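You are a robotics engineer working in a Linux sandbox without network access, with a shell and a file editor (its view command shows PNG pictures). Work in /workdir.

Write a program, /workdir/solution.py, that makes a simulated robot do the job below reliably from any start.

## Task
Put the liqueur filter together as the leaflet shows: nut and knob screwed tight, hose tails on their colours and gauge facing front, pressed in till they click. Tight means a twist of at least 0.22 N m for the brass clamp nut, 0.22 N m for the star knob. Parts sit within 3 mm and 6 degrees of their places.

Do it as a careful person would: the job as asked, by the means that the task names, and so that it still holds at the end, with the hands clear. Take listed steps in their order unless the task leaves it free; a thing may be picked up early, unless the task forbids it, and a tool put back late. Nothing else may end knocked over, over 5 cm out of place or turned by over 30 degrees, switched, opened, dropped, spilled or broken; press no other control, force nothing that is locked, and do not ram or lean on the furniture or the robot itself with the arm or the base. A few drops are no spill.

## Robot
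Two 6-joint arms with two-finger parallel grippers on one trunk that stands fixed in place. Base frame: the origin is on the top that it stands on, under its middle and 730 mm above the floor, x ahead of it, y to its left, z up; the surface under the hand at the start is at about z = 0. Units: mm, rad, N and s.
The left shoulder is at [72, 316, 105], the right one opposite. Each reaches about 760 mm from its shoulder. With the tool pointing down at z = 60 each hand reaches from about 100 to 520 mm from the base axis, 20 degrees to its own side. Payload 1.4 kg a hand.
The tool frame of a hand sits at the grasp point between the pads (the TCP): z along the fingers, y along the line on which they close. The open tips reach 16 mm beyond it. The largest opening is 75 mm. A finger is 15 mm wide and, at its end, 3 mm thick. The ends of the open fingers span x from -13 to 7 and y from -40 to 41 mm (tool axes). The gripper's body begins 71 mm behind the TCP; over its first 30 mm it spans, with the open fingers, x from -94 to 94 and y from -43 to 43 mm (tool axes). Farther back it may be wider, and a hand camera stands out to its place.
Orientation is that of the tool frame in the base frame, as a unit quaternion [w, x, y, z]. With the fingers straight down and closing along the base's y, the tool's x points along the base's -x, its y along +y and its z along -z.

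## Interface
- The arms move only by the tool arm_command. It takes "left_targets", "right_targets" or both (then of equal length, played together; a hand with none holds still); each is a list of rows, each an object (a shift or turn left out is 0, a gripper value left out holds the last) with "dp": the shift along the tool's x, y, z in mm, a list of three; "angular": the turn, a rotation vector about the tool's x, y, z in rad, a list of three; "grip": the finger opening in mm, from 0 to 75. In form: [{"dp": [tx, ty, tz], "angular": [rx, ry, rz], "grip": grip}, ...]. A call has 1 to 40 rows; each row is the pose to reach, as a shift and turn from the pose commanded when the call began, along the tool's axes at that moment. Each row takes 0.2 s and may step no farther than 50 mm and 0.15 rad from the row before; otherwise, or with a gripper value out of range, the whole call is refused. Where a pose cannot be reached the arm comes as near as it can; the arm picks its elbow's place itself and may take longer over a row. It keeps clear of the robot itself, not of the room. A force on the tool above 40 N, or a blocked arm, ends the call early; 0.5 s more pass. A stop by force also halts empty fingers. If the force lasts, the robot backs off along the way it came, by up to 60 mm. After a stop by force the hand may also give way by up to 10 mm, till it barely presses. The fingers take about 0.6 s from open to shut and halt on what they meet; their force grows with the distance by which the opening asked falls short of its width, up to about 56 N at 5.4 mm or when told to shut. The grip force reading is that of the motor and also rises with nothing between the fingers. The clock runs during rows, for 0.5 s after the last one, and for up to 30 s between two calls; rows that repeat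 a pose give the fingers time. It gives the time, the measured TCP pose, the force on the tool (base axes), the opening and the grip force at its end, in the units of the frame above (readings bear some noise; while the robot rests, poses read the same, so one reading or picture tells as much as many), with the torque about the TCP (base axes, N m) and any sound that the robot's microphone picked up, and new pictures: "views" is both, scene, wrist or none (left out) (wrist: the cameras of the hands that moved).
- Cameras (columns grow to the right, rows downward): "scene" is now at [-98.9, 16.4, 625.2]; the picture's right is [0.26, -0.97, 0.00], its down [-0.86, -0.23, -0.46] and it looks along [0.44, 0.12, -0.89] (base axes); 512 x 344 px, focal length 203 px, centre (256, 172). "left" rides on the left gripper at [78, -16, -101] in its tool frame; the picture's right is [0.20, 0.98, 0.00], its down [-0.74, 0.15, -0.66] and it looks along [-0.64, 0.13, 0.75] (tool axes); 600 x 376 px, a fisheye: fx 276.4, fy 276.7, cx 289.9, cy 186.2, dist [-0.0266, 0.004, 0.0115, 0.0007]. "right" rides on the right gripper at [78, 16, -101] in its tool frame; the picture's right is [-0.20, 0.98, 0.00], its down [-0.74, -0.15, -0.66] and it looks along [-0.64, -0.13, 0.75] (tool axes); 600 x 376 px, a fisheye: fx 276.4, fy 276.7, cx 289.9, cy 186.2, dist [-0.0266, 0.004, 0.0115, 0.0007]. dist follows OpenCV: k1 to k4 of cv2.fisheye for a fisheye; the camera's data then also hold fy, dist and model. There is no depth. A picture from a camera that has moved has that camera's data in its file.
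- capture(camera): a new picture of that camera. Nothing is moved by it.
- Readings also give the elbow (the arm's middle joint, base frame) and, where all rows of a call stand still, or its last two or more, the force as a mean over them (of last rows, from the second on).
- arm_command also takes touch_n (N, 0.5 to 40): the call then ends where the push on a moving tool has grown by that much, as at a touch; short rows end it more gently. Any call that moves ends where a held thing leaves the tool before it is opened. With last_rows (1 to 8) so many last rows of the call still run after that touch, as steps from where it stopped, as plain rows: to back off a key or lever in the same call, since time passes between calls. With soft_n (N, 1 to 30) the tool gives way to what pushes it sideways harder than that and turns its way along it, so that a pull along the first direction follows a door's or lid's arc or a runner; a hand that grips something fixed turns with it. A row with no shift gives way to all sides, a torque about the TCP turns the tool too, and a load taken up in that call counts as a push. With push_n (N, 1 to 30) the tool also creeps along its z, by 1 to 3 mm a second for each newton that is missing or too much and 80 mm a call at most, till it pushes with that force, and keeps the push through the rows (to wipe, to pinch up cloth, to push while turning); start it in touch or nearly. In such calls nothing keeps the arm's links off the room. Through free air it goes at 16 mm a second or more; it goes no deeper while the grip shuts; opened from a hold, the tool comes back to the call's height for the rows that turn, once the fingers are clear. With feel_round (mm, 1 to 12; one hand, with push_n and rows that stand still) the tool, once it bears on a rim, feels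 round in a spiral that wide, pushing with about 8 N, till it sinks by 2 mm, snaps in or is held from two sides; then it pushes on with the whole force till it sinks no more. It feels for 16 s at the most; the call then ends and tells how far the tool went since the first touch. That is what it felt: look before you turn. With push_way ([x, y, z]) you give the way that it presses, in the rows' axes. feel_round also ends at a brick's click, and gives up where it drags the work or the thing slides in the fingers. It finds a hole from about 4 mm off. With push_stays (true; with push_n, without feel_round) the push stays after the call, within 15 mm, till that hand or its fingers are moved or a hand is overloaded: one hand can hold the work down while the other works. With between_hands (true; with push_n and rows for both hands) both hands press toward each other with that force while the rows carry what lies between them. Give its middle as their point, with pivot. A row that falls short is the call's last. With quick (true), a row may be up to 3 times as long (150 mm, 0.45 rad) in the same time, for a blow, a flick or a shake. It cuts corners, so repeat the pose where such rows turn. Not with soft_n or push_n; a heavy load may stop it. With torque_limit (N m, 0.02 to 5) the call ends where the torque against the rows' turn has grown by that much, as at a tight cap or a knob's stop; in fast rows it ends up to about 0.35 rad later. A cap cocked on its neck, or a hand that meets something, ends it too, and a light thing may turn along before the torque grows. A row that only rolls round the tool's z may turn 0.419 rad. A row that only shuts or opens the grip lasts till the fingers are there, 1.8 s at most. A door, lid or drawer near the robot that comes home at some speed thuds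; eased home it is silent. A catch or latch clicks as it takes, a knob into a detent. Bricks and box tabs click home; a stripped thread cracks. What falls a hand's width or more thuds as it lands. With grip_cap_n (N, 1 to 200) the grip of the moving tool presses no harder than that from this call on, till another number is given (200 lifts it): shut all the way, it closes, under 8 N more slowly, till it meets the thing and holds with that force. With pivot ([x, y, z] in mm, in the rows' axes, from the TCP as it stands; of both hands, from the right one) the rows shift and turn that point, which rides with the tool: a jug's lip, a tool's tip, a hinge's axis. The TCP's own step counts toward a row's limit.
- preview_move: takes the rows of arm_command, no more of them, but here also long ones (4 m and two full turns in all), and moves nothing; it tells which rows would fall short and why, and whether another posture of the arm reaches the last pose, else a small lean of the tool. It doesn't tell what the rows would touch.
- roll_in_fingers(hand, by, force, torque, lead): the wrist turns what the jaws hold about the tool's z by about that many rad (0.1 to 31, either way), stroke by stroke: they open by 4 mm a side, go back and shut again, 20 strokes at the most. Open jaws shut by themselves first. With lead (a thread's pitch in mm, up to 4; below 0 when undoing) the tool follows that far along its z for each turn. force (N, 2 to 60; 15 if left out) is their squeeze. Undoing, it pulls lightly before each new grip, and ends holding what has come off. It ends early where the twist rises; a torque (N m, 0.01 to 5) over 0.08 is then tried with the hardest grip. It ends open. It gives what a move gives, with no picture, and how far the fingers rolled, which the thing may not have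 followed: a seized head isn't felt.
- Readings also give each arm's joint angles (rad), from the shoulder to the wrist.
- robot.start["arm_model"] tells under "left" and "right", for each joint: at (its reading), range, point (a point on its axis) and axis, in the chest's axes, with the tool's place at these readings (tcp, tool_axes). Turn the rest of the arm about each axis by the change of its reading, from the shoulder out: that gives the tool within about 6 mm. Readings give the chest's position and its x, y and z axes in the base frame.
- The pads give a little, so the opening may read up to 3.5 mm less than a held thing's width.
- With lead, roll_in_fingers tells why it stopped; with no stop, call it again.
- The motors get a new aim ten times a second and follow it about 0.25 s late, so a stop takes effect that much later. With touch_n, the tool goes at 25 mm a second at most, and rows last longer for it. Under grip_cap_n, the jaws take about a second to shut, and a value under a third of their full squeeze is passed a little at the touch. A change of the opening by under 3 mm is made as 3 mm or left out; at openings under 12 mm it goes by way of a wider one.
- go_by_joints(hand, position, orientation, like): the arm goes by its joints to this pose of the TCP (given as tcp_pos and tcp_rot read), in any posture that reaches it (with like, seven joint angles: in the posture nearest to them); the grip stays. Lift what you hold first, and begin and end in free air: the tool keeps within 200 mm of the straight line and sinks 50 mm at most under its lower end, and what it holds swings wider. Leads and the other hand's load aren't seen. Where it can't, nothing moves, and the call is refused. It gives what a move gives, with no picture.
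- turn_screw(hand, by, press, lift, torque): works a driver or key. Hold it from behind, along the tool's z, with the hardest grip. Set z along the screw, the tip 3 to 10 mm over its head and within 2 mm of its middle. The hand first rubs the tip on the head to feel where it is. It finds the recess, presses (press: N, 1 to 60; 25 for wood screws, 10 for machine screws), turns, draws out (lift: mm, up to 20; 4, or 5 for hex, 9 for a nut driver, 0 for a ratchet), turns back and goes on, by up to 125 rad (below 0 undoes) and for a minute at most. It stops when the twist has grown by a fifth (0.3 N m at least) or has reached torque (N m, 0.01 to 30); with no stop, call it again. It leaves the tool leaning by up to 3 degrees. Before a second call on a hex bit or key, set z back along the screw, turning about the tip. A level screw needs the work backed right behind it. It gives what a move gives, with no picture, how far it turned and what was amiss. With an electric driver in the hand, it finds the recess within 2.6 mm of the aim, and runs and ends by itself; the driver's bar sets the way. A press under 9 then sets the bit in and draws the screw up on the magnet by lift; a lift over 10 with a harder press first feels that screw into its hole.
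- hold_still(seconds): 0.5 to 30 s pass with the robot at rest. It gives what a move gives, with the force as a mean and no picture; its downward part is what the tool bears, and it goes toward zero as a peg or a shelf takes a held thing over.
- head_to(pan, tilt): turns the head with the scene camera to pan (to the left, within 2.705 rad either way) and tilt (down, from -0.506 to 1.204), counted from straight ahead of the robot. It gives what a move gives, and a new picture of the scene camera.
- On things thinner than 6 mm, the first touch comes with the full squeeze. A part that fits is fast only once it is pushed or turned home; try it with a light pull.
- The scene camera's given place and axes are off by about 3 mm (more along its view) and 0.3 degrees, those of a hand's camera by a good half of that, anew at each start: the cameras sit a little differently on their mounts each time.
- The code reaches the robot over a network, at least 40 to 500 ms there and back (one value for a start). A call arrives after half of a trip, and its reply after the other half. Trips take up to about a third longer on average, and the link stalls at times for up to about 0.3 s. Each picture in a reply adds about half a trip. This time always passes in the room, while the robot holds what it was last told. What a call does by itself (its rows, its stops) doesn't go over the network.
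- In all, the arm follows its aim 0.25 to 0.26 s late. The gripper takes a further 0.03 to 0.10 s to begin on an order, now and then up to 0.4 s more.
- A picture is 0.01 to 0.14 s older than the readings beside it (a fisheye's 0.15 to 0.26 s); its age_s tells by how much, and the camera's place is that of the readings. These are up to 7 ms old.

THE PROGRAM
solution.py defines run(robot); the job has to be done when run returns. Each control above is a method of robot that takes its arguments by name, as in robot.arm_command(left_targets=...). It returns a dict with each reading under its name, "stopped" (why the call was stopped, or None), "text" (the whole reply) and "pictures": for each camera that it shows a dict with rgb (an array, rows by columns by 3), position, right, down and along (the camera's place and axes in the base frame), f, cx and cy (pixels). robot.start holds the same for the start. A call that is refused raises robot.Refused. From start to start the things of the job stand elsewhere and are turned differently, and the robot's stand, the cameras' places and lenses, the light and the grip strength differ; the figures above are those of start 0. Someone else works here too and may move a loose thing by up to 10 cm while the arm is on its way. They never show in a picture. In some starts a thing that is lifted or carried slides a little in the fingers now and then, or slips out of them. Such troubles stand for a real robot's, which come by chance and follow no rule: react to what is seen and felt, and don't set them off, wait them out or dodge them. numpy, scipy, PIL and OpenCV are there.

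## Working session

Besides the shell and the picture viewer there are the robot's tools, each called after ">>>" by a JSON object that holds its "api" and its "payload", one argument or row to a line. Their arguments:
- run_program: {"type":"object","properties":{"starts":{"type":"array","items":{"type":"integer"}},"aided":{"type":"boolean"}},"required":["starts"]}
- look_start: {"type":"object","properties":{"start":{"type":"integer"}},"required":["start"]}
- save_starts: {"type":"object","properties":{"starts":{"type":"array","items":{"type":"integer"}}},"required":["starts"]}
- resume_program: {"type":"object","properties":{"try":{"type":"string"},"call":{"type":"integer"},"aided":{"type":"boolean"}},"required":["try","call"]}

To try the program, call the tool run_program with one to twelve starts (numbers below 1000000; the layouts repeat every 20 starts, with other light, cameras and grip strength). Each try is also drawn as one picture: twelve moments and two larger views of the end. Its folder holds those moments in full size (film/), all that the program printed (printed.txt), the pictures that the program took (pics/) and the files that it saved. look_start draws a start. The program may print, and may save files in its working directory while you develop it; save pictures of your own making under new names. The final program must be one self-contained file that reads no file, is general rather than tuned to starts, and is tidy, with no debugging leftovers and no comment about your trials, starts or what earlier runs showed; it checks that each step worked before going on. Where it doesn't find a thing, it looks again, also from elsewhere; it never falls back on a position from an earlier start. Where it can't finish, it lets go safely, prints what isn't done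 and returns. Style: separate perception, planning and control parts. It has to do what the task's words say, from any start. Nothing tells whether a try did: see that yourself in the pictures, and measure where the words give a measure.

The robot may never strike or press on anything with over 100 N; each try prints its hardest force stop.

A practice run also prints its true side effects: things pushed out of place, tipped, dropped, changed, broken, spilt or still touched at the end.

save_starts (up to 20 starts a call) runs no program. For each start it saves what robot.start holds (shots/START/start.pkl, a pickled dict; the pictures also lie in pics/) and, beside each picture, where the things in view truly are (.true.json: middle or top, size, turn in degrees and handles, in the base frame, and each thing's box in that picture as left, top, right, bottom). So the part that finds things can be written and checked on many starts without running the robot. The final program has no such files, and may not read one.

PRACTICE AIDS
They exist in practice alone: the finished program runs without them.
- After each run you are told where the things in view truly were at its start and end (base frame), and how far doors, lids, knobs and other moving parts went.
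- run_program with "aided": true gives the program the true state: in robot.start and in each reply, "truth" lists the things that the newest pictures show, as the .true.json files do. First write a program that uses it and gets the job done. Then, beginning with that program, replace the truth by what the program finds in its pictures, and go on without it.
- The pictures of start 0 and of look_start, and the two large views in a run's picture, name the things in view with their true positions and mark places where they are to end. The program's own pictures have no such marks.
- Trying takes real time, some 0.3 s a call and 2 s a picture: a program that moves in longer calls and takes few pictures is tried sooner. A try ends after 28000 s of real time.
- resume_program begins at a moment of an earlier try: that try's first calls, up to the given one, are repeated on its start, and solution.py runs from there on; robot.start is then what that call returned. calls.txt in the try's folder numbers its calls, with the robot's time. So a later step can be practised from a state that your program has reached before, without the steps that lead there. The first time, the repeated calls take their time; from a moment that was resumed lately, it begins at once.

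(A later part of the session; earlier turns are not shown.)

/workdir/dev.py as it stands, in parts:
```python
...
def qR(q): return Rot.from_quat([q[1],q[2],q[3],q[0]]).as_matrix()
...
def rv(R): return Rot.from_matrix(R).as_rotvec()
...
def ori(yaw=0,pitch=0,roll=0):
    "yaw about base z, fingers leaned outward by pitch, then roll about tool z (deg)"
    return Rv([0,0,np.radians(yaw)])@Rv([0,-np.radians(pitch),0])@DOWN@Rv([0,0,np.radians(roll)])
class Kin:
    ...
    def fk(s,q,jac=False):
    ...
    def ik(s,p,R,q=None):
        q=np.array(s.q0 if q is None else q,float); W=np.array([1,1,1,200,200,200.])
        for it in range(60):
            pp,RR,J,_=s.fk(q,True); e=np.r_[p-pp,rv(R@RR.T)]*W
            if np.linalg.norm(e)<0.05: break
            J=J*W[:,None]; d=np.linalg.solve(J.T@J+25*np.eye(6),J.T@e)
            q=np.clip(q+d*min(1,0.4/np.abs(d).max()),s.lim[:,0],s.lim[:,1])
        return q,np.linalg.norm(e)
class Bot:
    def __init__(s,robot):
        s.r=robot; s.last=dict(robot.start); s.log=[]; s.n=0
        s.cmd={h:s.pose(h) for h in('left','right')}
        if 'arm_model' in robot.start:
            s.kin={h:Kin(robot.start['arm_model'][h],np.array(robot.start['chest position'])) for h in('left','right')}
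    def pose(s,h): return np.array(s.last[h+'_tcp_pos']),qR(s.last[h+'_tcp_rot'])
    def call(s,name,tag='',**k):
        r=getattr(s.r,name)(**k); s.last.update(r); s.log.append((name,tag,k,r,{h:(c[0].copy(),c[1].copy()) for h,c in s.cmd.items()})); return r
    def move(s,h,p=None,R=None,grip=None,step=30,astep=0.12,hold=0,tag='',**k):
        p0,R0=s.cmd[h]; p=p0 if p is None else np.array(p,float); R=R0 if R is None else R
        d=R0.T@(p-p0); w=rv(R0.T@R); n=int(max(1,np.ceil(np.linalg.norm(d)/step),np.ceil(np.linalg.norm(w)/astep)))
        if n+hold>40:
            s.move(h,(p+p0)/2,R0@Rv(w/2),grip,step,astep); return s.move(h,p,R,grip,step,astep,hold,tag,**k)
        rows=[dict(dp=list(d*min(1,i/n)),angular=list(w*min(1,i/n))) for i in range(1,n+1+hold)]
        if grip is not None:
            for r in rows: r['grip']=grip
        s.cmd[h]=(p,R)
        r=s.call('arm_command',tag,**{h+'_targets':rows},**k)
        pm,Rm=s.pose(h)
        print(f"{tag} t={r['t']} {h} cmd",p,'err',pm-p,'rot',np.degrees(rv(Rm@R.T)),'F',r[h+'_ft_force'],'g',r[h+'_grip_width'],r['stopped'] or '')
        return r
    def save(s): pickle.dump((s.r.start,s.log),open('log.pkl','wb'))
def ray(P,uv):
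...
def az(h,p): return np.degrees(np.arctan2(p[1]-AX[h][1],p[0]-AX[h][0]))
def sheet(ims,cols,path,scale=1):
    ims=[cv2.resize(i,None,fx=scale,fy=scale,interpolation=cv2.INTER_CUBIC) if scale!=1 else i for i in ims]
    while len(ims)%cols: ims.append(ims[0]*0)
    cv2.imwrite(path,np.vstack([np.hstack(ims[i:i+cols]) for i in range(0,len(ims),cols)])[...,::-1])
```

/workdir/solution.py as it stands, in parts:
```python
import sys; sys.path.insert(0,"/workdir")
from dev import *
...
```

>>> {"api": "run_program", "payload": {
  "starts": [0],
  "aided": true
}}

```text
start 0: the program ran to its end; ended at 63 s after 30 calls; force stops 0; side effects: none; picture: runs/005_start0/film.png
truly, at the start (base frame, mm): filter base middle [303.0, 155.0, 81.0], turned -98.0 degrees; drain disc middle [362.0, 519.0, 13.0], turned 88.0 degrees; filter pad middle [287.0, 522.0, 18.0], turned 88.0 degrees; drain disc middle [358.0, 430.0, 13.0], turned 88.0 degrees; filter pad middle [284.0, 432.0, 18.0], turned 88.0 degrees; drain disc middle [355.0, 340.0, 13.0], turned 88.0 degrees; filter pad middle [280.0, 343.0, 18.0], turned 88.0 degrees; drain disc middle [56.0, 467.0, 5.0], turned -107.0 degrees; bowl seal middle [322.0, -73.0, 19.0], turned 94.0 degrees; filter bowl middle [395.0, -250.0, 60.0], turned -129.0 degrees; brass clamp nut middle [209.0, 435.0, 15.0], turned 88.0 degrees; star knob middle [205.0, 345.0, 21.0], turned 88.0 degrees; blue hose tail middle [207.0, -73.0, 33.0], turned -86.0 degrees; yellow hose tail middle [211.0, -143.0, 33.0], turned -86.0 degrees; pressure gauge middle [216.0, -212.0, 44.0], turned -86.0 degrees; disc board middle [284.0, 432.0, 11.0], turned -92.0 degrees
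truly, at the end (base frame, mm): filter base middle [303.0, 155.0, 81.0], turned -98.0 degrees; drain disc middle [365.0, 520.0, 13.0], turned 86.0 degrees; filter pad middle [287.0, 522.0, 18.0], turned 88.0 degrees; drain disc middle [380.0, 434.0, 13.0], turned 87.0 degrees; filter pad middle [284.0, 432.0, 18.0], turned 88.0 degrees; drain disc middle [355.0, 340.0, 13.0], turned 88.0 degrees; filter pad middle [280.0, 343.0, 18.0], turned 88.0 degrees; drain disc middle [56.0, 467.0, 5.0], turned -107.0 degrees; bowl seal middle [322.0, -73.0, 19.0], turned 94.0 degrees; filter bowl middle [395.0, -250.0, 60.0], turned -129.0 degrees; brass clamp nut middle [209.0, 435.0, 15.0], turned 88.0 degrees; star knob middle [205.0, 345.0, 21.0], turned 88.0 degrees; blue hose tail middle [207.0, -73.0, 33.0], turned -86.0 degrees; yellow hose tail middle [211.0, -143.0, 33.0], turned -86.0 degrees; pressure gauge middle [216.0, -212.0, 44.0], turned -86.0 degrees; disc board middle [284.0, 432.0, 11.0], turned -92.0 degrees
-0.73] F [2.4, 1.4, 1.0] g 75.0 
tail t=16.2 right cmd [250. -70. 110.] err [ 1.4 -2.4  0.6] rot [ 0.15 -0.31 -0.03] F [-2.6, -3.3, -2.6] g 75.0 
tail t=18.3 right cmd [240. -60.  85.] err [ 1.5 -0.8  0.3] rot [-0.4   0.47 -0.66] F [1.7, 1.1, 1.0] g 75.0 
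tail t=20.5 right cmd [ 250. -140.  110.] err [-1.7  0.6 -0.1] rot [ 0.62 -0.02  0.39] F [-2.6, -2.2, -1.3] g 75.0 
gauge t=22.2 right cmd [ 240. -180.  115.] err [0.8 1.  1.6] rot [-0.47  0.3   0.05] F [0.8, 2.0, 2.2] g 75.0 
gauge t=25.9 right cmd [ 230. -200.  115.] err [-1.7 -1.3 -1.5] rot [-0.38 -0.44  0.71] F [-1.1, 0.1, -0.3] g 75.0 
gauge t=32.2 right cmd [ 230. -200.  115.] err [3.3 1.3 0.6] rot [ 0.4  -0.23 -0.62] F [-0.3, 1.2, 0.1] g 75.0 
bowl t=36.1 right cmd [ 300. -250.  150.] err [-4.5  1.1 -1.7] rot [0.22 0.56 0.81] F [-0.7, 0.3, -0.4] g 75.0 
bowl t=37.7 right cmd [ 400. -250.  150.] err [-5.6  1.7 -1.4] rot [-0.02  0.71  0.72] F [-3.4, 0.0, -2.0] g 75.0 
bowl t=40.0 right cmd [ 320. -260.  100.] err [ 0.5 -0.5  0. ] rot [-0.25  0.66 -0.06] F [-0.1, 0.0, 2.1] g 75.0 
 t=42.3 right cmd [ 300. -300.  170.] err [-0.7  2.4 -2.2] rot [ 0.37 -0.39  0.53] F [-2.8, 0.5, -2.0] g 75.0 
nut t=44.3 left cmd [230. 430.  70.] err [-1.   2.5  0.7] rot [-0.11  0.69 -0.21] F [0.8, 1.6, 0.5] g 75.0 
nut t=46.2 left cmd [230. 430.  60.] err [0.2 1.5 4.5] rot [-6.32  9.62  0.06] F [2.2, 0.7, 1.5] g 75.0 
knob t=47.2 left cmd [230. 350.  65.] err [ 0.4 81.6 -0.4] rot [-4.68 10.54 20.91] F [1.1, -0.2, 1.7] g 75.0 
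disc t=49.3 left cmd [370. 345.  60.] err [-16.  127.5 -20.8] rot [-5.16 10.51 21.72] F [-4.5, -2.0, 1.4] g 75.0 
disc t=51.4 left cmd [370. 345.  50.] err [ -6.4 129.1 -23.2] rot [-4.5   9.55 20.7 ] F [1.7, 1.0, 1.2] g 75.0 
port t=53.4 left cmd [340. 260. 100.] err [ 26.3 130.1 -19.2] rot [-4.7   9.88 21.95] F [-4.9, -1.2, -0.3] g 75.0 
port t=54.5 left cmd [330. 240.  80.] err [ 34.5 126.9 -18. ] rot [-4.88 10.73 21.65] F [3.5, 1.5, 1.0] g 75.0 
 t=56.3 left cmd [300. 240. 200.] err [ 57.6 126.2 -17.1] rot [-4.7  10.92 21.26] F [0.2, -1.0, -2.1] g 75.0 
rod t=57.9 left cmd [330. 140. 200.] err [ 85.5 146.9 -12.4] rot [-5.03 10.42 21.69] F [-4.1, -0.2, -2.8] g 75.0 
rod t=59.6 left cmd [260. 190. 170.] err [ 75.  111.9   0.3] rot [-4.67 10.38 20.89] F [0.8, -0.6, 2.6] g 75.0 
rod t=60.9 left cmd [265. 185. 110.] err [ 64.6 108.1  -0.1] rot [-4.91 10.47 20.96] F [1.1, 2.3, 2.6] g 75.0 
rod t=62.7 left cmd [230. 220. 190.] err [ 65.6 101.2  -0.2] rot [-5.57 10.12 21.2 ] F [-1.7, -2.3, -2.8] g 75.0
```

```bash
cd /workdir; python3 - <<'E'
import sys; sys.path.insert(0,'/workdir')
from dev import *
st,log=pickle.load(open('runs/005_start0/log.pkl','rb'))
for l in log:
    for k in l[3]:
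        if 'left' in k and ('reach' in k or 'clear' in k or 'allow' in k): print(l[1],k,l[3][k])
print(log[19][3]['text'])
ims=[np.ascontiguousarray(l[3]['pictures'][c]['rgb'][::-1,::-1]) for l in log for c in l[3]['pictures']]
for i,m in enumerate(ims): cv2.putText(m,str(i),(5,25),0,1,(255,255,0),2)
sheet([ims[i] for i in (2,3,4,6,7,8,9,10,11,12,13,15,16,18,19)],3,'v/a.png')
E
```

```text
nut left joints allow a turn about the tool's z of [2.094, -2.094]
nut left hand out of reach, approached as far as the arm can row 6 (row 6: the arm would meet the robot's body; short by 1.0 mm and 0.087 rad)
nut left joints allow a turn about the tool's z of [0.0, -2.269]
knob left hand out of reach, approached as far as the arm can row 1 (row 1: the arm would meet the robot's body; short by 19.0 mm and 0.087 rad)
knob left joints allow a turn about the tool's z of [0.0, -2.269]
disc left joints allow a turn about the tool's z of [2.094, -2.094]
disc left joints allow a turn about the tool's z of [2.094, -2.094]
port left joints allow a turn about the tool's z of [2.094, -2.269]
port left joints allow a turn about the tool's z of [1.92, -2.269]
 left joints allow a turn about the tool's z of [1.92, -2.269]
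rod left joints allow a turn about the tool's z of [1.92, -2.269]
rod left joints allow a turn about the tool's z of [2.094, -2.269]
rod left joints allow a turn about the tool's z of [2.094, -2.269]
rod left joints allow a turn about the tool's z of [1.92, -2.443]
t: 46.2
left_tcp_pos: [230.2, 431.5, 64.5]
left_tcp_rot: [0.271, -0.305, 0.908, 0.099]
left_ft_force: [2.2, 0.7, 1.5]
left_wrist_torque: [0.0, 0.02, 0.03]
left_grip_width: 75.0
left_grip_force: 0.1
left_joint angles: [-0.646, -0.611, 0.0, 2.55, 0.618, 1.585, -0.002]
left_elbow: [-44.9, 220.9, 320.9]
left hand out of reach, approached as far as the arm can: row 6 (row 6: the arm would meet the robot's body; short by 1.0 mm and 0.087 rad)
right_tcp_pos: [299.2, -297.6, 167.8]
right_tcp_rot: [0.176, -0.004, 0.984, 0.005]
right_ft_force: [-2.6, 0.2, -2.2]
right_wrist_torque: [0.0, -0.05, 0.03]
right_grip_width: 75.0
right_grip_force: 0.0
right_joint angles: [0.003, -0.271, 0.0, 1.887, 1.171, 1.562, -0.003]
right_elbow: [9.0, -299.9, 358.9]
left joints allow a turn about the tool's z of: [0.0, -2.269]
chest position: [-0.1, 0.1, 104.9]
chest axes: [[1.0, 0.0, 0.0], [0.0, 1.0, 0.0], [0.0, 0.0, 1.0]]
head pan, tilt: [0.262, 1.098]
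```

View /workdir/v/a.png

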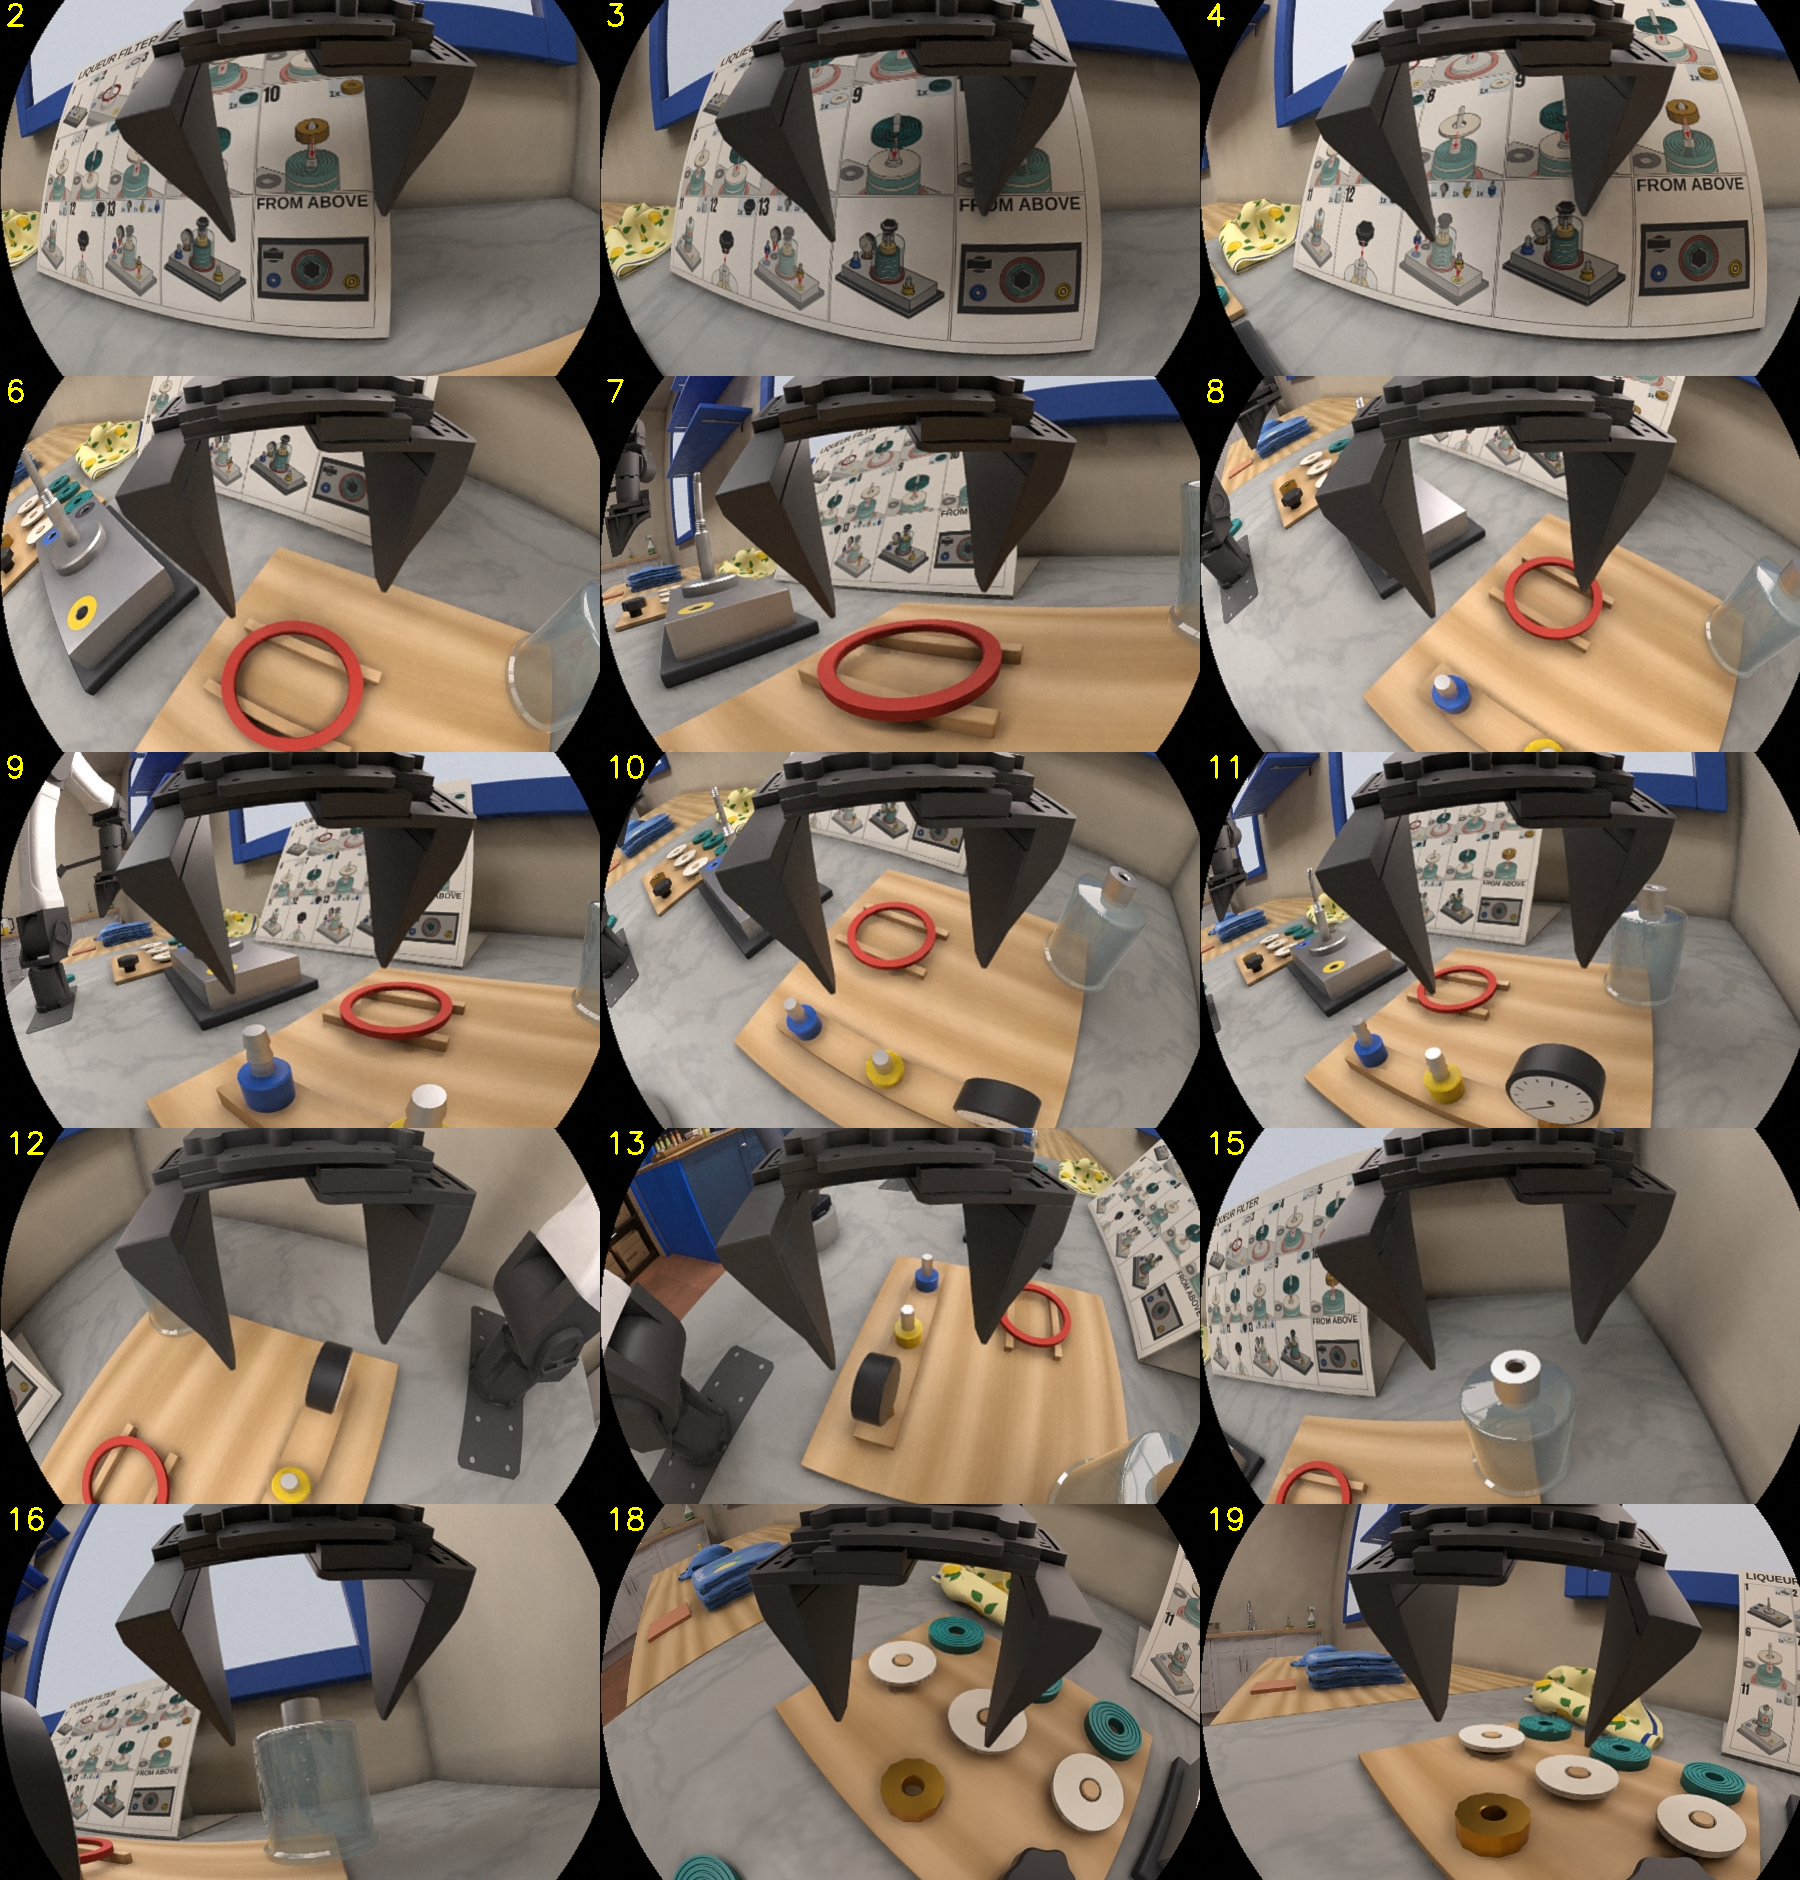

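```bash
cd /workdir; python3 - <<'E'
import re
s=open('dev.py').read()
s=s.replace("""        pm,Rm=s.pose(h)
        print(""","""        pm,Rm=s.pose(h)
        bad=[v for kk,v in r.items() if 'out of reach' in kk]
        if bad or r['stopped']: s.cmd[h]=(pm,Rm); print('   RESYNC',bad)
        if s.verbose: print(""").replace("s.n=0","s.n=0; s.verbose=False")
s=s.replace("    def save(s)","""    def go(s,h,p,pitch,roll=0,yaw=None,**k):
        R=ori(az(h,p) if yaw is None else yaw,pitch,roll)
        e=s.kin[h].ik(np.array(p,float),R)[1]
        if e>0.5: print('unreach',p,pitch,e); return
        return s.move(h,p,R,**k)
    def save(s)""")
open('dev.py','w').write(s)
E
cat > solution.py <<'E'
import sys; sys.path.insert(0,"/workdir")
from dev import *
def run(robot):
    b=Bot(robot)
    go=b.go
    go('right',[330,-250,160],10)
    go('right',[330,-150,130],10,tag='s0')
    p0=b.cmd['right'][0].copy()
    for ax in range(3):
        for k in list(range(1,9))+list(range(7,-9,-1))+list(range(-7,1)):
            d=np.zeros(3); d[ax]=k
            b.move('right',p0+d,tag=f'step{ax}')
    b.call('hold_still','hold',seconds=3)
    go('right',[300,-200,90],10,views='wrist',tag='g')
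    go('right',[260,-280,70],0,views='wrist',tag='g')
    go('right',[240,-290,60],0,roll=70,views='wrist',tag='g')
    go('right',[280,-170,60],0,roll=-70,views='wrist',tag='g')
    go('right',[280,-170,60],0,roll=0,views='wrist',tag='g')
    go('right',[300,-200,190],25)
    go('right',[370,-50,200],30,views='wrist',tag='rod')
    go('right',[400,-10,200],30,views='wrist',tag='rod')
    go('right',[400,-10,190],60,views='wrist',tag='rod')
    go('right',[390,-30,140],60,views='wrist',tag='rod')
    go('right',[300,-150,190],30)
    go('right',[380,-90,100],20,views='wrist',tag='port')
    go('right',[380,-90,75],20,views='wrist',tag='port')
    go('right',[300,-150,190],30)
    # look at the left gripper
    go('left',[260,160,150],5,yaw=0)
    b.move('right',[260,20,190],ori(75,55),views='both',tag='grip')
    go('left',[260,160,150],5,yaw=0,roll=90); b.call('capture','grip',camera='right')
    go('left',[260,160,150],5,yaw=0,roll=90,grip=20,hold=4); b.call('capture','grip',camera='right')
    go('left',[260,160,150],5,yaw=0,roll=-90,grip=75,hold=4); b.call('capture','grip',camera='right')
    b.save()
E
```

```text
(no output)
```

>>> {"api": "run_program", "payload": {
  "starts": [5],
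  "aided": true
}}

```text
start 5: the program ran to its end; ended at 155 s after 121 calls; force stops 0; side effects: none; picture: runs/006_start5/film.png
truly, at the start (base frame, mm): filter base middle [407.0, -4.0, 81.0], turned 78.0 degrees; drain disc middle [401.0, 379.0, 13.0], turned 90.0 degrees; filter pad middle [326.0, 379.0, 18.0], turned 90.0 degrees; drain disc middle [401.0, 289.0, 13.0], turned 90.0 degrees; filter pad middle [326.0, 289.0, 18.0], turned 90.0 degrees; drain disc middle [412.0, 208.0, 13.0], turned -55.0 degrees; filter pad middle [326.0, 199.0, 18.0], turned 90.0 degrees; drain disc middle [213.0, 402.0, 12.0], turned -79.0 degrees; bowl seal middle [392.0, -238.0, 19.0], turned 86.0 degrees; filter bowl middle [446.0, -406.0, 60.0], turned -98.0 degrees; brass clamp nut middle [251.0, 289.0, 15.0], turned 90.0 degrees; star knob middle [244.0, 167.0, 21.0], turned 161.0 degrees; blue hose tail middle [274.0, -173.0, 20.0], turned 33.0 degrees; yellow hose tail middle [272.0, -292.0, 33.0], turned -94.0 degrees; pressure gauge middle [219.0, -306.0, 17.0], turned 22.0 degrees; bowl board middle [357.0, -298.0, 10.0], turned -94.0 degrees
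truly, at the end (base frame, mm): filter base middle [407.0, -4.0, 81.0], turned 78.0 degrees; drain disc middle [401.0, 379.0, 13.0], turned 90.0 degrees; filter pad middle [326.0, 379.0, 18.0], turned 90.0 degrees; drain disc middle [401.0, 289.0, 13.0], turned 90.0 degrees; filter pad middle [326.0, 289.0, 18.0], turned 90.0 degrees; drain disc middle [412.0, 208.0, 13.0], turned -55.0 degrees; filter pad middle [326.0, 199.0, 18.0], turned 90.0 degrees; drain disc middle [213.0, 402.0, 12.0], turned -79.0 degrees; bowl seal middle [392.0, -238.0, 19.0], turned 86.0 degrees; brass clamp nut middle [251.0, 289.0, 15.0], turned 90.0 degrees; star knob middle [244.0, 167.0, 21.0], turned 161.0 degrees; blue hose tail middle [274.0, -173.0, 20.0], turned 33.0 degrees; yellow hose tail middle [272.0, -292.0, 33.0], turned -94.0 degrees; pressure gauge middle [219.0, -306.0, 17.0], turned 22.0 degrees; disc board middle [326.0, 289.0, 11.0], turned -90.0 degrees; bowl board middle [357.0, -298.0, 10.0], turned -94.0 degrees
```

```bash
cd /workdir; python3 - <<'E'
import sys; sys.path.insert(0,'/workdir')
from dev import *
st,log=pickle.load(open('runs/006_start5/log.pkl','rb'))
for ax in range(3):
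    L=[l for l in log if l[1]==f'step{ax}']
    E=np.array([np.array(l[3]['right_tcp_pos'])-[330,-150,130] for l in L]); C=np.array([l[4]['right'][0]-[330,-150,130] for l in L])
    print('cmd',' '.join(f'{v:4.0f}' for v in C[:,ax]))
    for j in range(3): print(' m',j,' '.join(f'{v:4.1f}' for v in E[:,j]))
ims=[np.ascontiguousarray(l[3]['pictures'][c]['rgb'][::-1,::-1]) for l in log for c in l[3]['pictures'] if c=='right']
for i,m in enumerate(ims): cv2.putText(m,str(i),(5,25),0,1,(255,255,0),2)
sheet(ims,3,'v/a.png')
E
```

```text
cmd    1    2    3    4    5    6    7    8    7    6    5    4    3    2    1    0   -1   -2   -3   -4   -5   -6   -7   -8   -7   -6   -5   -4   -3   -2   -1    0
 m 0 -1.3  0.4  0.6  2.3  2.7  3.6  4.3  4.8  4.7  4.7  4.5  4.5  4.5  3.1  1.8  0.3 -0.1 -1.4 -2.2 -3.2 -3.3 -5.0 -5.8 -7.5 -7.5 -7.6 -7.5 -7.3 -7.3 -6.6 -5.7 -4.2
 m 1 -1.0  0.0 -0.3  0.4  0.2 -0.2  0.1  0.2  0.3  0.3  0.5  0.8  0.8  0.6  0.3 -0.3 -0.6 -1.2 -0.6 -0.3 -0.3 -1.0 -0.6 -0.9 -0.8 -0.6 -0.8 -1.0 -1.1 -1.0 -1.3 -0.6
 m 2 -0.6 -0.2 -0.1  0.8  0.6  0.2  0.1 -0.1 -0.1  0.0  0.0  0.0  0.0 -1.0 -1.2 -1.4 -1.4 -1.4 -1.8 -1.3 -0.8 -1.1 -0.1 -1.1 -1.2 -1.1 -1.2 -1.2 -1.2 -0.6 -0.9  0.1
cmd    1    2    3    4    5    6    7    8    7    6    5    4    3    2    1    0   -1   -2   -3   -4   -5   -6   -7   -8   -7   -6   -5   -4   -3   -2   -1    0
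 m 0 -4.4 -3.6 -3.8 -3.2 -3.1 -3.7 -3.1 -3.0 -2.9 -2.7 -2.6 -2.3 -2.0 -1.9 -1.3 -1.2 -1.1 -0.4 -0.8 -0.9 -0.3 -0.7  0.1  0.8  0.4  0.3  0.0 -0.2 -0.4 -1.1 -1.8 -2.2
 m 1  0.2  1.1  1.5  1.8  3.0  3.8  4.6  6.1  5.9  5.6  5.2  4.7  4.4  4.2  3.1  2.4  0.8  0.1 -0.5 -1.5 -2.6 -3.9 -5.1 -6.5 -6.5 -6.2 -5.6 -5.1 -4.8 -3.9 -2.8 -1.6
 m 2 -0.5  0.0 -0.3 -0.8 -0.5 -0.7 -1.0 -0.8 -0.8 -0.8 -0.7 -0.6 -0.7 -0.8 -0.7 -0.7 -0.9 -1.2 -1.3 -1.6 -1.6 -1.7 -1.6 -1.1 -1.5 -1.6 -1.4 -1.4 -1.5 -1.7 -1.7 -1.9
cmd    1    2    3    4    5    6    7    8    7    6    5    4    3    2    1    0   -1   -2   -3   -4   -5   -6   -7   -8   -7   -6   -5   -4   -3   -2   -1    0
 m 0 -2.2 -1.9 -1.0 -0.8 -0.2 -0.3 -0.3 -0.7 -0.7 -0.8 -0.8 -0.8 -0.3 -0.2  0.0  0.5  0.3 -0.4 -0.7  0.2  0.1  0.0  0.4 -0.4 -0.5 -0.5 -0.5 -0.6 -0.7 -0.7 -0.5 -0.8
 m 1 -1.5 -1.4 -1.1 -0.8 -0.6 -0.5 -0.5 -0.9 -0.8 -0.6 -0.6 -0.6 -0.5 -0.3 -0.4 -0.1 -0.1 -0.3 -0.6 -0.3 -0.2  0.0 -0.1 -0.4 -0.4 -0.4 -0.5 -0.7 -0.9 -0.8 -0.4 -0.2
 m 2 -1.8 -1.4  0.5  1.4  3.5  4.4  4.3  4.8  4.8  4.8  4.8  4.7  4.7  4.0  3.4  3.3  2.3  0.1 -1.1 -1.3 -1.7 -3.4 -4.6 -6.7 -6.8 -6.8 -6.7 -6.7 -6.2 -5.6 -3.4 -2.4
```

View /workdir/v/a.png

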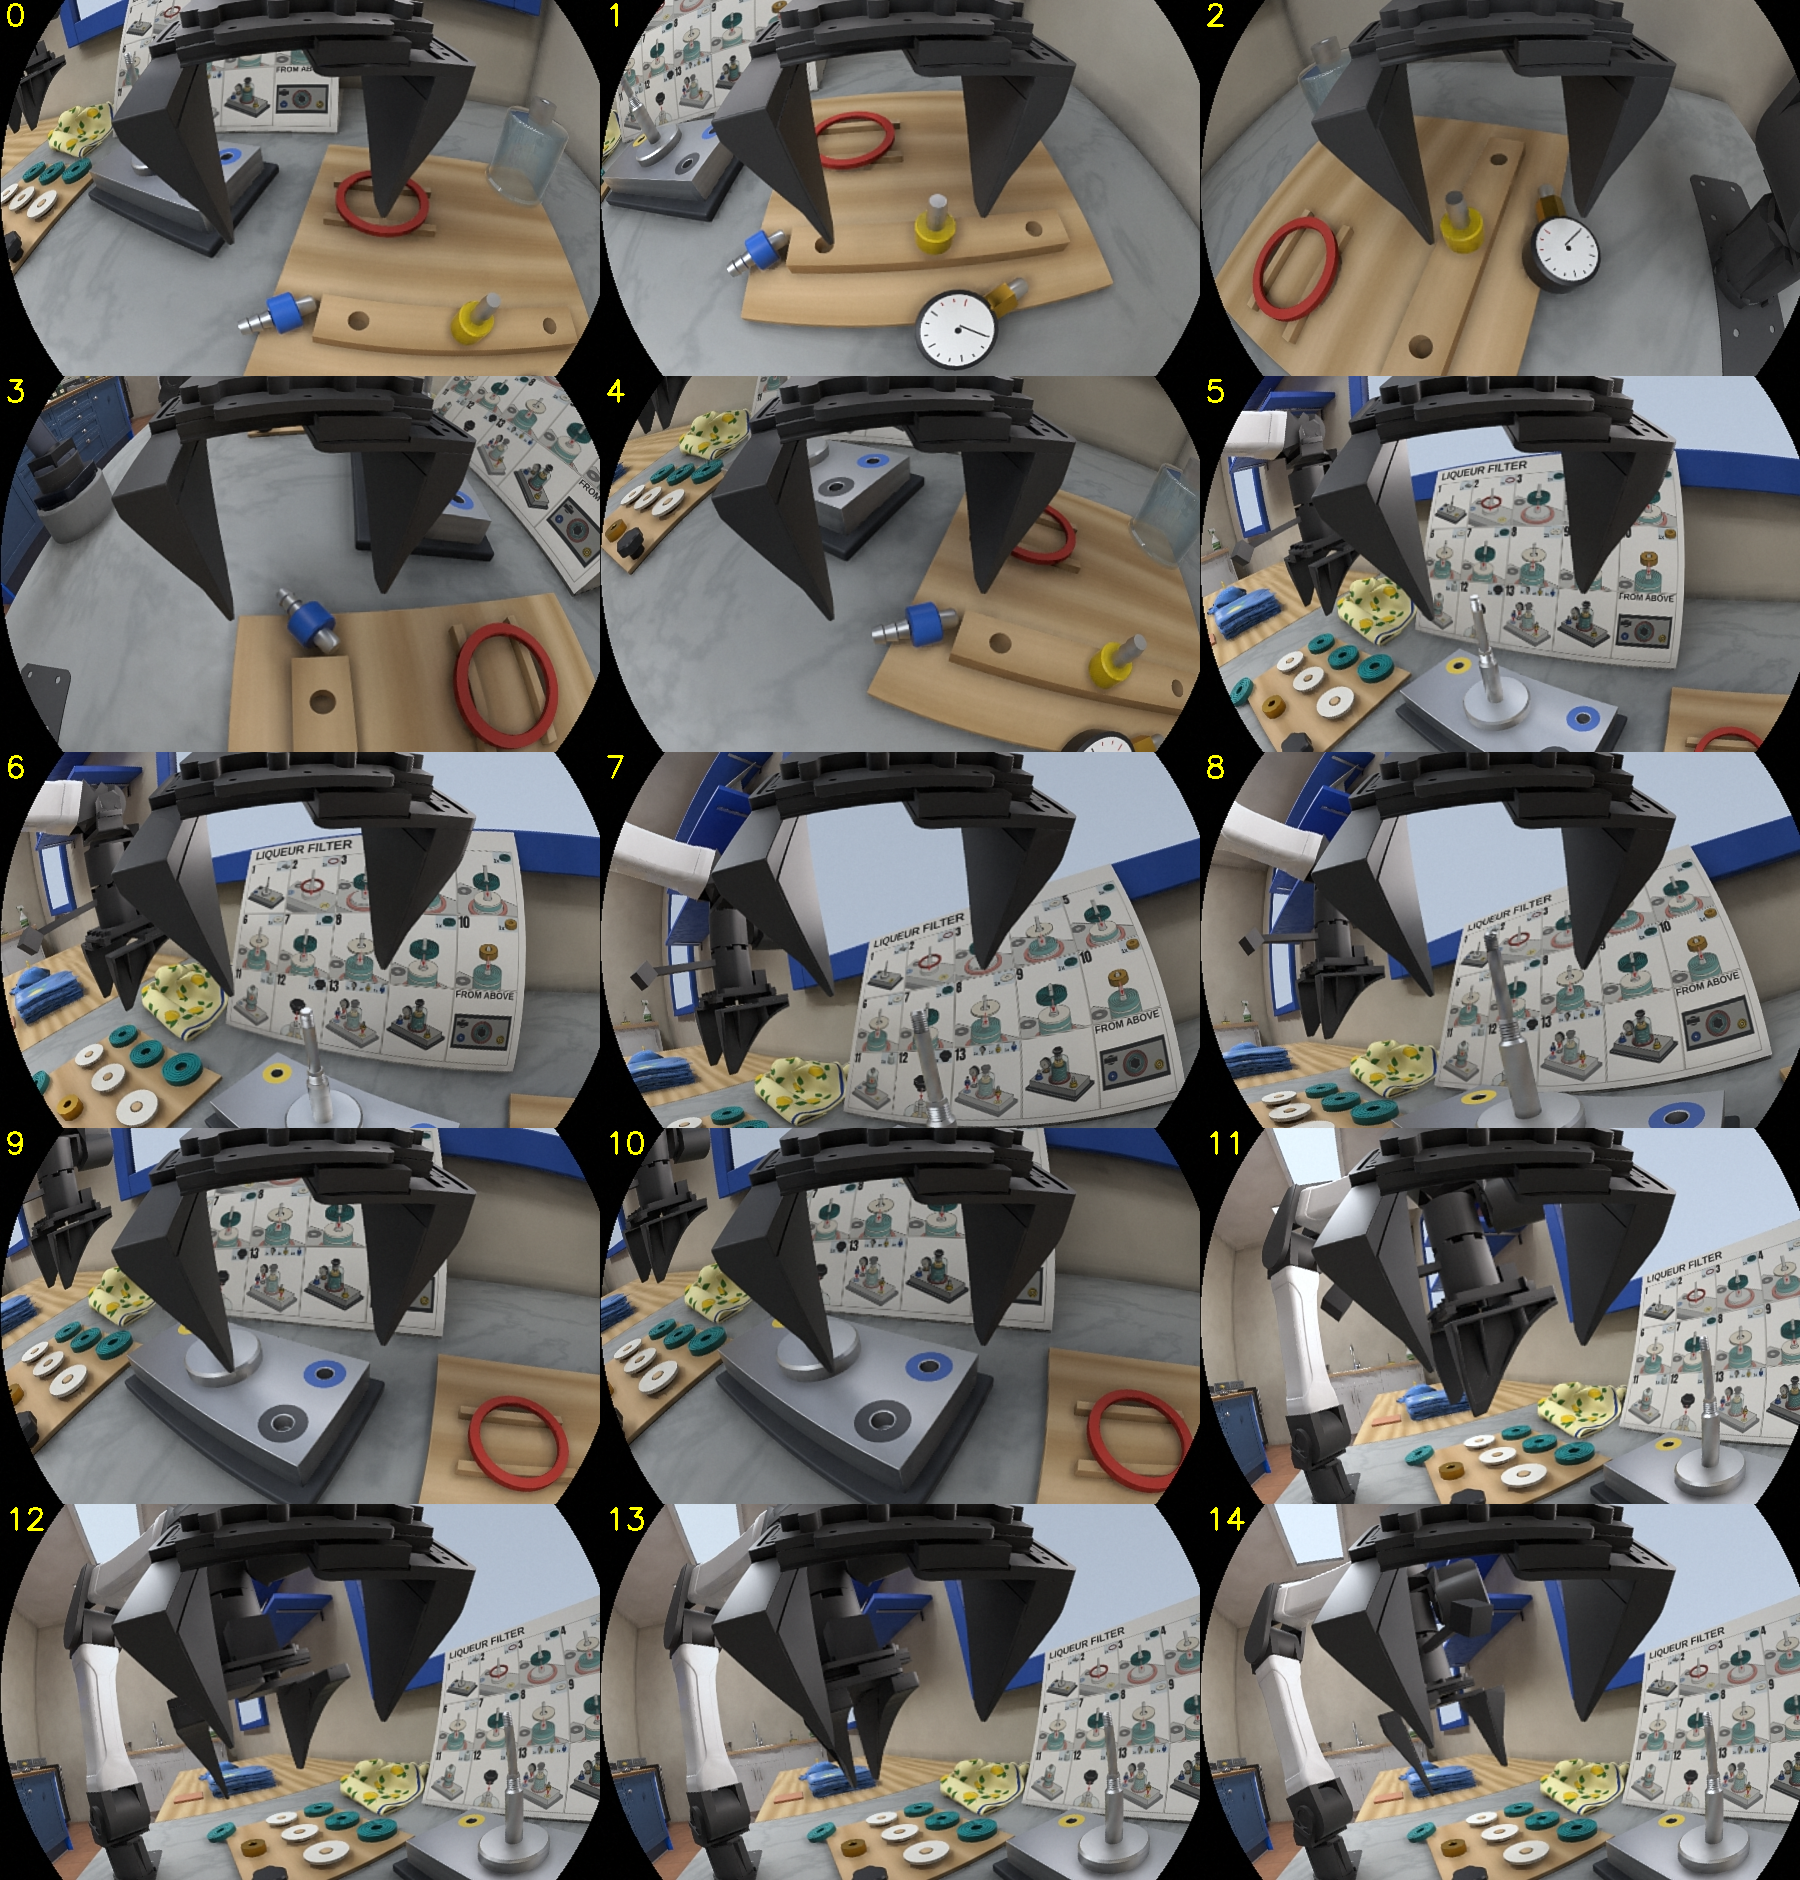

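```bash
cd /workdir; python3 - <<'E'
import sys; sys.path.insert(0,'/workdir')
from dev import *
st,log=pickle.load(open('runs/006_start5/log.pkl','rb'))
ims=[np.ascontiguousarray(l[3]['pictures'][c]['rgb'][::-1,::-1]) for l in log for c in l[3]['pictures'] if c=='right']
def cr(i,x,y,w=200): return cv2.resize(ims[i][y:y+w,x:x+w],(600,600),interpolation=cv2.INTER_CUBIC)
sheet([cr(8,215,172),cr(12,400,176),cr(10,170,170),cr(3,260,200,100),cr(4,265,205,100),cr(1,305,255,120)],3,'v/a.png')
K=Kin(st['arm_model']['right'],np.array(st['chest position']))
k=[0,1,3,4,5,6]
err=[]
for l in log:
    if 'right_joint angles' in l[3]:
        q=np.array(l[3]['right_joint angles'])[k]; p,R=K.fk(q)
        err.append(np.r_[p-l[3]['right_tcp_pos'],np.degrees(rv(R@qR(l[3]['right_tcp_rot']).T))])
err=np.array(err); print(np.abs(err).max(0),err.std(0))
np.set_printoptions(precision=1)
for l in log[2:98]:
    q=np.array(l[3]['right_joint angles'])[k]; qc,_=K.ik(*l[4]['right'],q)
    if log.index(l)%2==0: print(l[1],(qc-np.array(log[1][3]['right_joint angles'])[k])*1000,(q-qc)*1000,l[3]['right_ft_force'])
E
```

```text
[1.01 0.5  0.5  0.14 0.16 0.18] [0.24 0.2  0.22 0.06 0.06 0.06]
step0 [ 1.5  3.6 -9.3 -7.3  3.5 -4.6] [-1.5 -1.6  4.3  7.3 -3.5  3.6] [-1.3, -0.4, -0.6]
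step0 [ -1.5  10.4 -17.1  -6.2   3.   -7.5] [ 0.5 -1.4  3.1  6.2 -3.   4.5] [-2.7, -1.3, -0.5]
step0 [ -4.4  17.1 -24.9  -5.1   2.5 -10.4] [ 1.4 -3.1  1.9  5.1 -2.5  5.4] [-3.0, -1.1, -1.2]
step0 [ -7.4  23.9 -32.9  -4.    2.  -13.3] [ 2.4 -4.9  4.9  4.  -3.   5.3] [-2.3, -1.6, -0.4]
step0 [ -7.3  23.9 -32.9  -4.    2.  -13.3] [ 2.3 -0.9  2.9  4.  -3.   5.3] [-1.4, -1.2, -0.3]
step0 [ -4.4  17.1 -24.9  -5.1   2.5 -10.4] [ 1.4  3.9 -5.1  5.1 -3.5  2.4] [0.1, 0.3, -0.2]
step0 [ -1.5  10.4 -17.   -6.3   2.9  -7.5] [ -1.5  10.6 -11.    6.3  -3.9  -0.5] [0.4, 1.5, 1.2]
step0 [ 1.5  3.6 -9.2 -7.4  3.4 -4.6] [-1.5 12.4 -8.8  5.4 -3.4 -3.4] [2.5, 0.2, 1.8]
step0 [ 4.4 -3.1 -1.4 -8.4  3.9 -1.7] [-4.4 12.1 -9.6  6.4 -3.9 -6.3] [2.3, 1.0, 1.2]
step0 [ 7.5 -9.8  6.2 -9.4  4.4  1.3] [-5.5 12.8 -8.2  7.4 -4.4 -6.3] [2.1, 0.8, 0.6]
step0 [ 10.5 -16.5  13.9 -10.3   5.    4.3] [ -4.5  14.5 -11.9   8.3  -5.   -7.3] [1.4, 1.7, 1.2]
step0 [ 13.6 -23.2  21.4 -11.2   5.5   7.4] [ -6.6  11.2 -11.4   9.2  -5.5  -8.4] [1.9, 0.7, 1.0]
step0 [ 13.7 -23.2  21.3 -11.1   5.5   7.4] [-4.7  7.2 -4.3  7.1 -6.5 -5.4] [0.1, -0.6, -0.6]
step0 [ 10.6 -16.5  13.8 -10.2   5.    4.4] [-1.6  0.5  3.2  6.2 -5.  -2.4] [0.1, -0.2, 1.1]
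step0 [ 7.5 -9.9  6.2 -9.3  4.5  1.4] [ 1.5 -4.1 10.8  5.3 -4.5  0.6] [-1.0, 0.0, -0.6]
step0 [ 4.5 -3.2 -1.4 -8.4  4.  -1.6] [ 1.5 -8.8 13.4  4.4 -5.   1.6] [-2.7, -2.3, -1.8]
step1 [ 5.7  2.1 -7.4 -7.6  4.2 -0.5] [ 1.3 -9.1 12.4  3.6 -4.2  0.5] [-1.5, -1.3, -0.3]
step1 [ 11.    5.9 -11.8  -7.1   5.1   4.8] [-0.  -9.9 11.8  3.1 -5.1 -2.8] [-2.1, -1.0, -1.1]
step1 [ 16.4   9.7 -16.2  -6.4   6.   10.1] [-3.4 -7.7 11.2  2.4 -6.  -4.1] [-1.5, -0.7, -0.9]
step1 [ 21.7  13.5 -20.7  -5.8   6.9  15.4] [-3.7 -6.5 11.7  1.8 -6.9 -6.4] [-1.8, -1.1, -0.8]
step1 [ 21.7  13.5 -20.7  -5.7   7.   15.4] [-1.7 -4.5  9.7  1.7 -7.  -2.4] [-0.6, -1.6, -1.1]
step1 [ 16.4   9.7 -16.3  -6.3   6.1  10.1] [ 1.6 -0.7  5.3  2.3 -6.1  2.9] [-2.0, 0.0, -0.7]
step1 [ 11.1   5.9 -11.9  -7.    5.2   4.8] [ 2.9  1.1  0.9  3.  -5.2  4.2] [-0.3, 0.1, -0.3]
step1 [ 5.7  2.1 -7.5 -7.5  4.2 -0.4] [ 5.3  4.9 -3.5  3.5 -4.2  4.4] [1.3, 1.0, 1.1]
step1 [ 0.3 -1.6 -3.2 -8.1  3.3 -5.8] [ 3.7  8.6 -5.8  4.1 -4.3  4.8] [1.5, 2.2, 2.0]
step1 [ -5.1  -5.3   1.1  -8.7   2.4 -11.1] [ 5.1 10.3 -6.1  4.7 -3.4  6.1] [0.9, 0.5, 2.0]
step1 [-10.6  -9.    5.3  -9.2   1.4 -16.5] [ 5.6 12.  -9.3  5.2 -2.4  4.5] [1.0, 1.2, 0.8]
step1 [-16.1 -12.6   9.4  -9.7   0.5 -21.9] [ 2.1 14.6 -9.4  5.7 -1.5  4.9] [1.2, 2.1, 0.1]
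step1 [-16.1 -12.6   9.4  -9.7   0.4 -21.9] [ 1.1 12.6 -7.4  5.7 -1.4  1.9] [1.9, 1.3, 0.9]
step1 [-10.7  -9.    5.2  -9.2   1.3 -16.5] [-1.3  9.  -3.2  5.2 -2.3 -3.5] [1.0, -0.5, 0.2]
step1 [ -5.2  -5.3   1.   -8.7   2.2 -11.2] [-4.8  5.3  1.   4.7 -3.2 -7.8] [0.8, 0.4, -0.1]
step1 [ 0.3 -1.7 -3.2 -8.1  3.2 -5.8] [-3.3  1.7  5.2  4.1 -3.2 -4.2] [-0.9, -2.1, 0.0]
step2 [ 3.   0.3 -9.4 -3.9  3.7 -3.1] [-3.  -0.3 11.4 -0.1 -3.7 -4.9] [-0.9, -1.2, -1.2]
step2 [  3.    0.6 -17.7   4.1   3.7  -3.1] [-3.  -0.6 10.7 -6.1 -3.7 -4.9] [-1.0, -0.6, -2.1]
step2 [  3.    1.  -26.1  12.1   3.7  -3.1] [-3.  -1.   7.1 -5.1 -3.7 -4.9] [-2.2, -1.4, -1.5]
step2 [  3.    1.4 -34.5  20.    3.7  -3.1] [ -3.   -1.4  11.5 -10.   -3.7  -2.9] [-1.1, -1.6, -2.0]
step2 [  3.    1.4 -34.5  20.1   3.7  -3.1] [-3.  -1.4  9.5 -6.1 -3.7 -2.9] [-2.0, -1.2, -2.1]
step2 [  3.    1.  -26.1  12.1   3.7  -3.1] [-3.  -1.   1.1  1.9 -3.7 -2.9] [2.2, 0.1, 0.7]
step2 [  3.    0.7 -17.7   4.1   3.7  -3.1] [-3.  -0.7 -7.3  7.9 -4.7 -2.9] [0.6, -0.1, 0.7]
step2 [ 3.   0.3 -9.4 -3.9  3.7 -3.1] [-3.  -0.3 -8.6  8.9 -3.7 -2.9] [1.2, 0.6, 0.6]
step2 [  3.    0.1  -1.2 -11.9   3.7  -3.1] [ -3.   -0.1 -12.8  11.9  -3.7  -2.9] [1.6, 0.2, 0.9]
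step2 [  3.   -0.1   6.9 -19.8   3.7  -3.1] [-3.   0.1 -6.9  8.8 -3.7 -2.9] [0.8, 0.0, 0.5]
step2 [  3.   -0.3  15.  -27.8   3.7  -3.1] [ -3.    0.3 -13.   11.8  -3.7  -2.9] [0.0, 0.8, 1.8]
step2 [  3.   -0.3  23.  -35.7   3.7  -3.1] [-3.   0.3 -9.   8.7 -3.7 -2.9] [1.3, 0.9, 0.3]
step2 [  3.   -0.3  23.  -35.7   3.7  -3.1] [-3.   0.3  0.   3.7 -3.7 -2.9] [1.4, 0.0, -0.2]
step2 [  3.   -0.2  15.  -27.8   3.7  -3.1] [-3.   0.2  8.  -4.2 -3.7 -2.9] [-1.2, 0.0, -0.8]
step2 [  3.   -0.2   7.  -19.9   3.7  -3.1] [-3.   0.2 12.  -8.1 -3.7 -2.9] [-1.6, -2.0, -1.6]
step2 [  3.    0.1  -1.2 -11.9   3.7  -3.1] [-3.  -0.1 10.2 -8.1 -3.7 -2.9] [-1.8, -0.9, -1.4]
```

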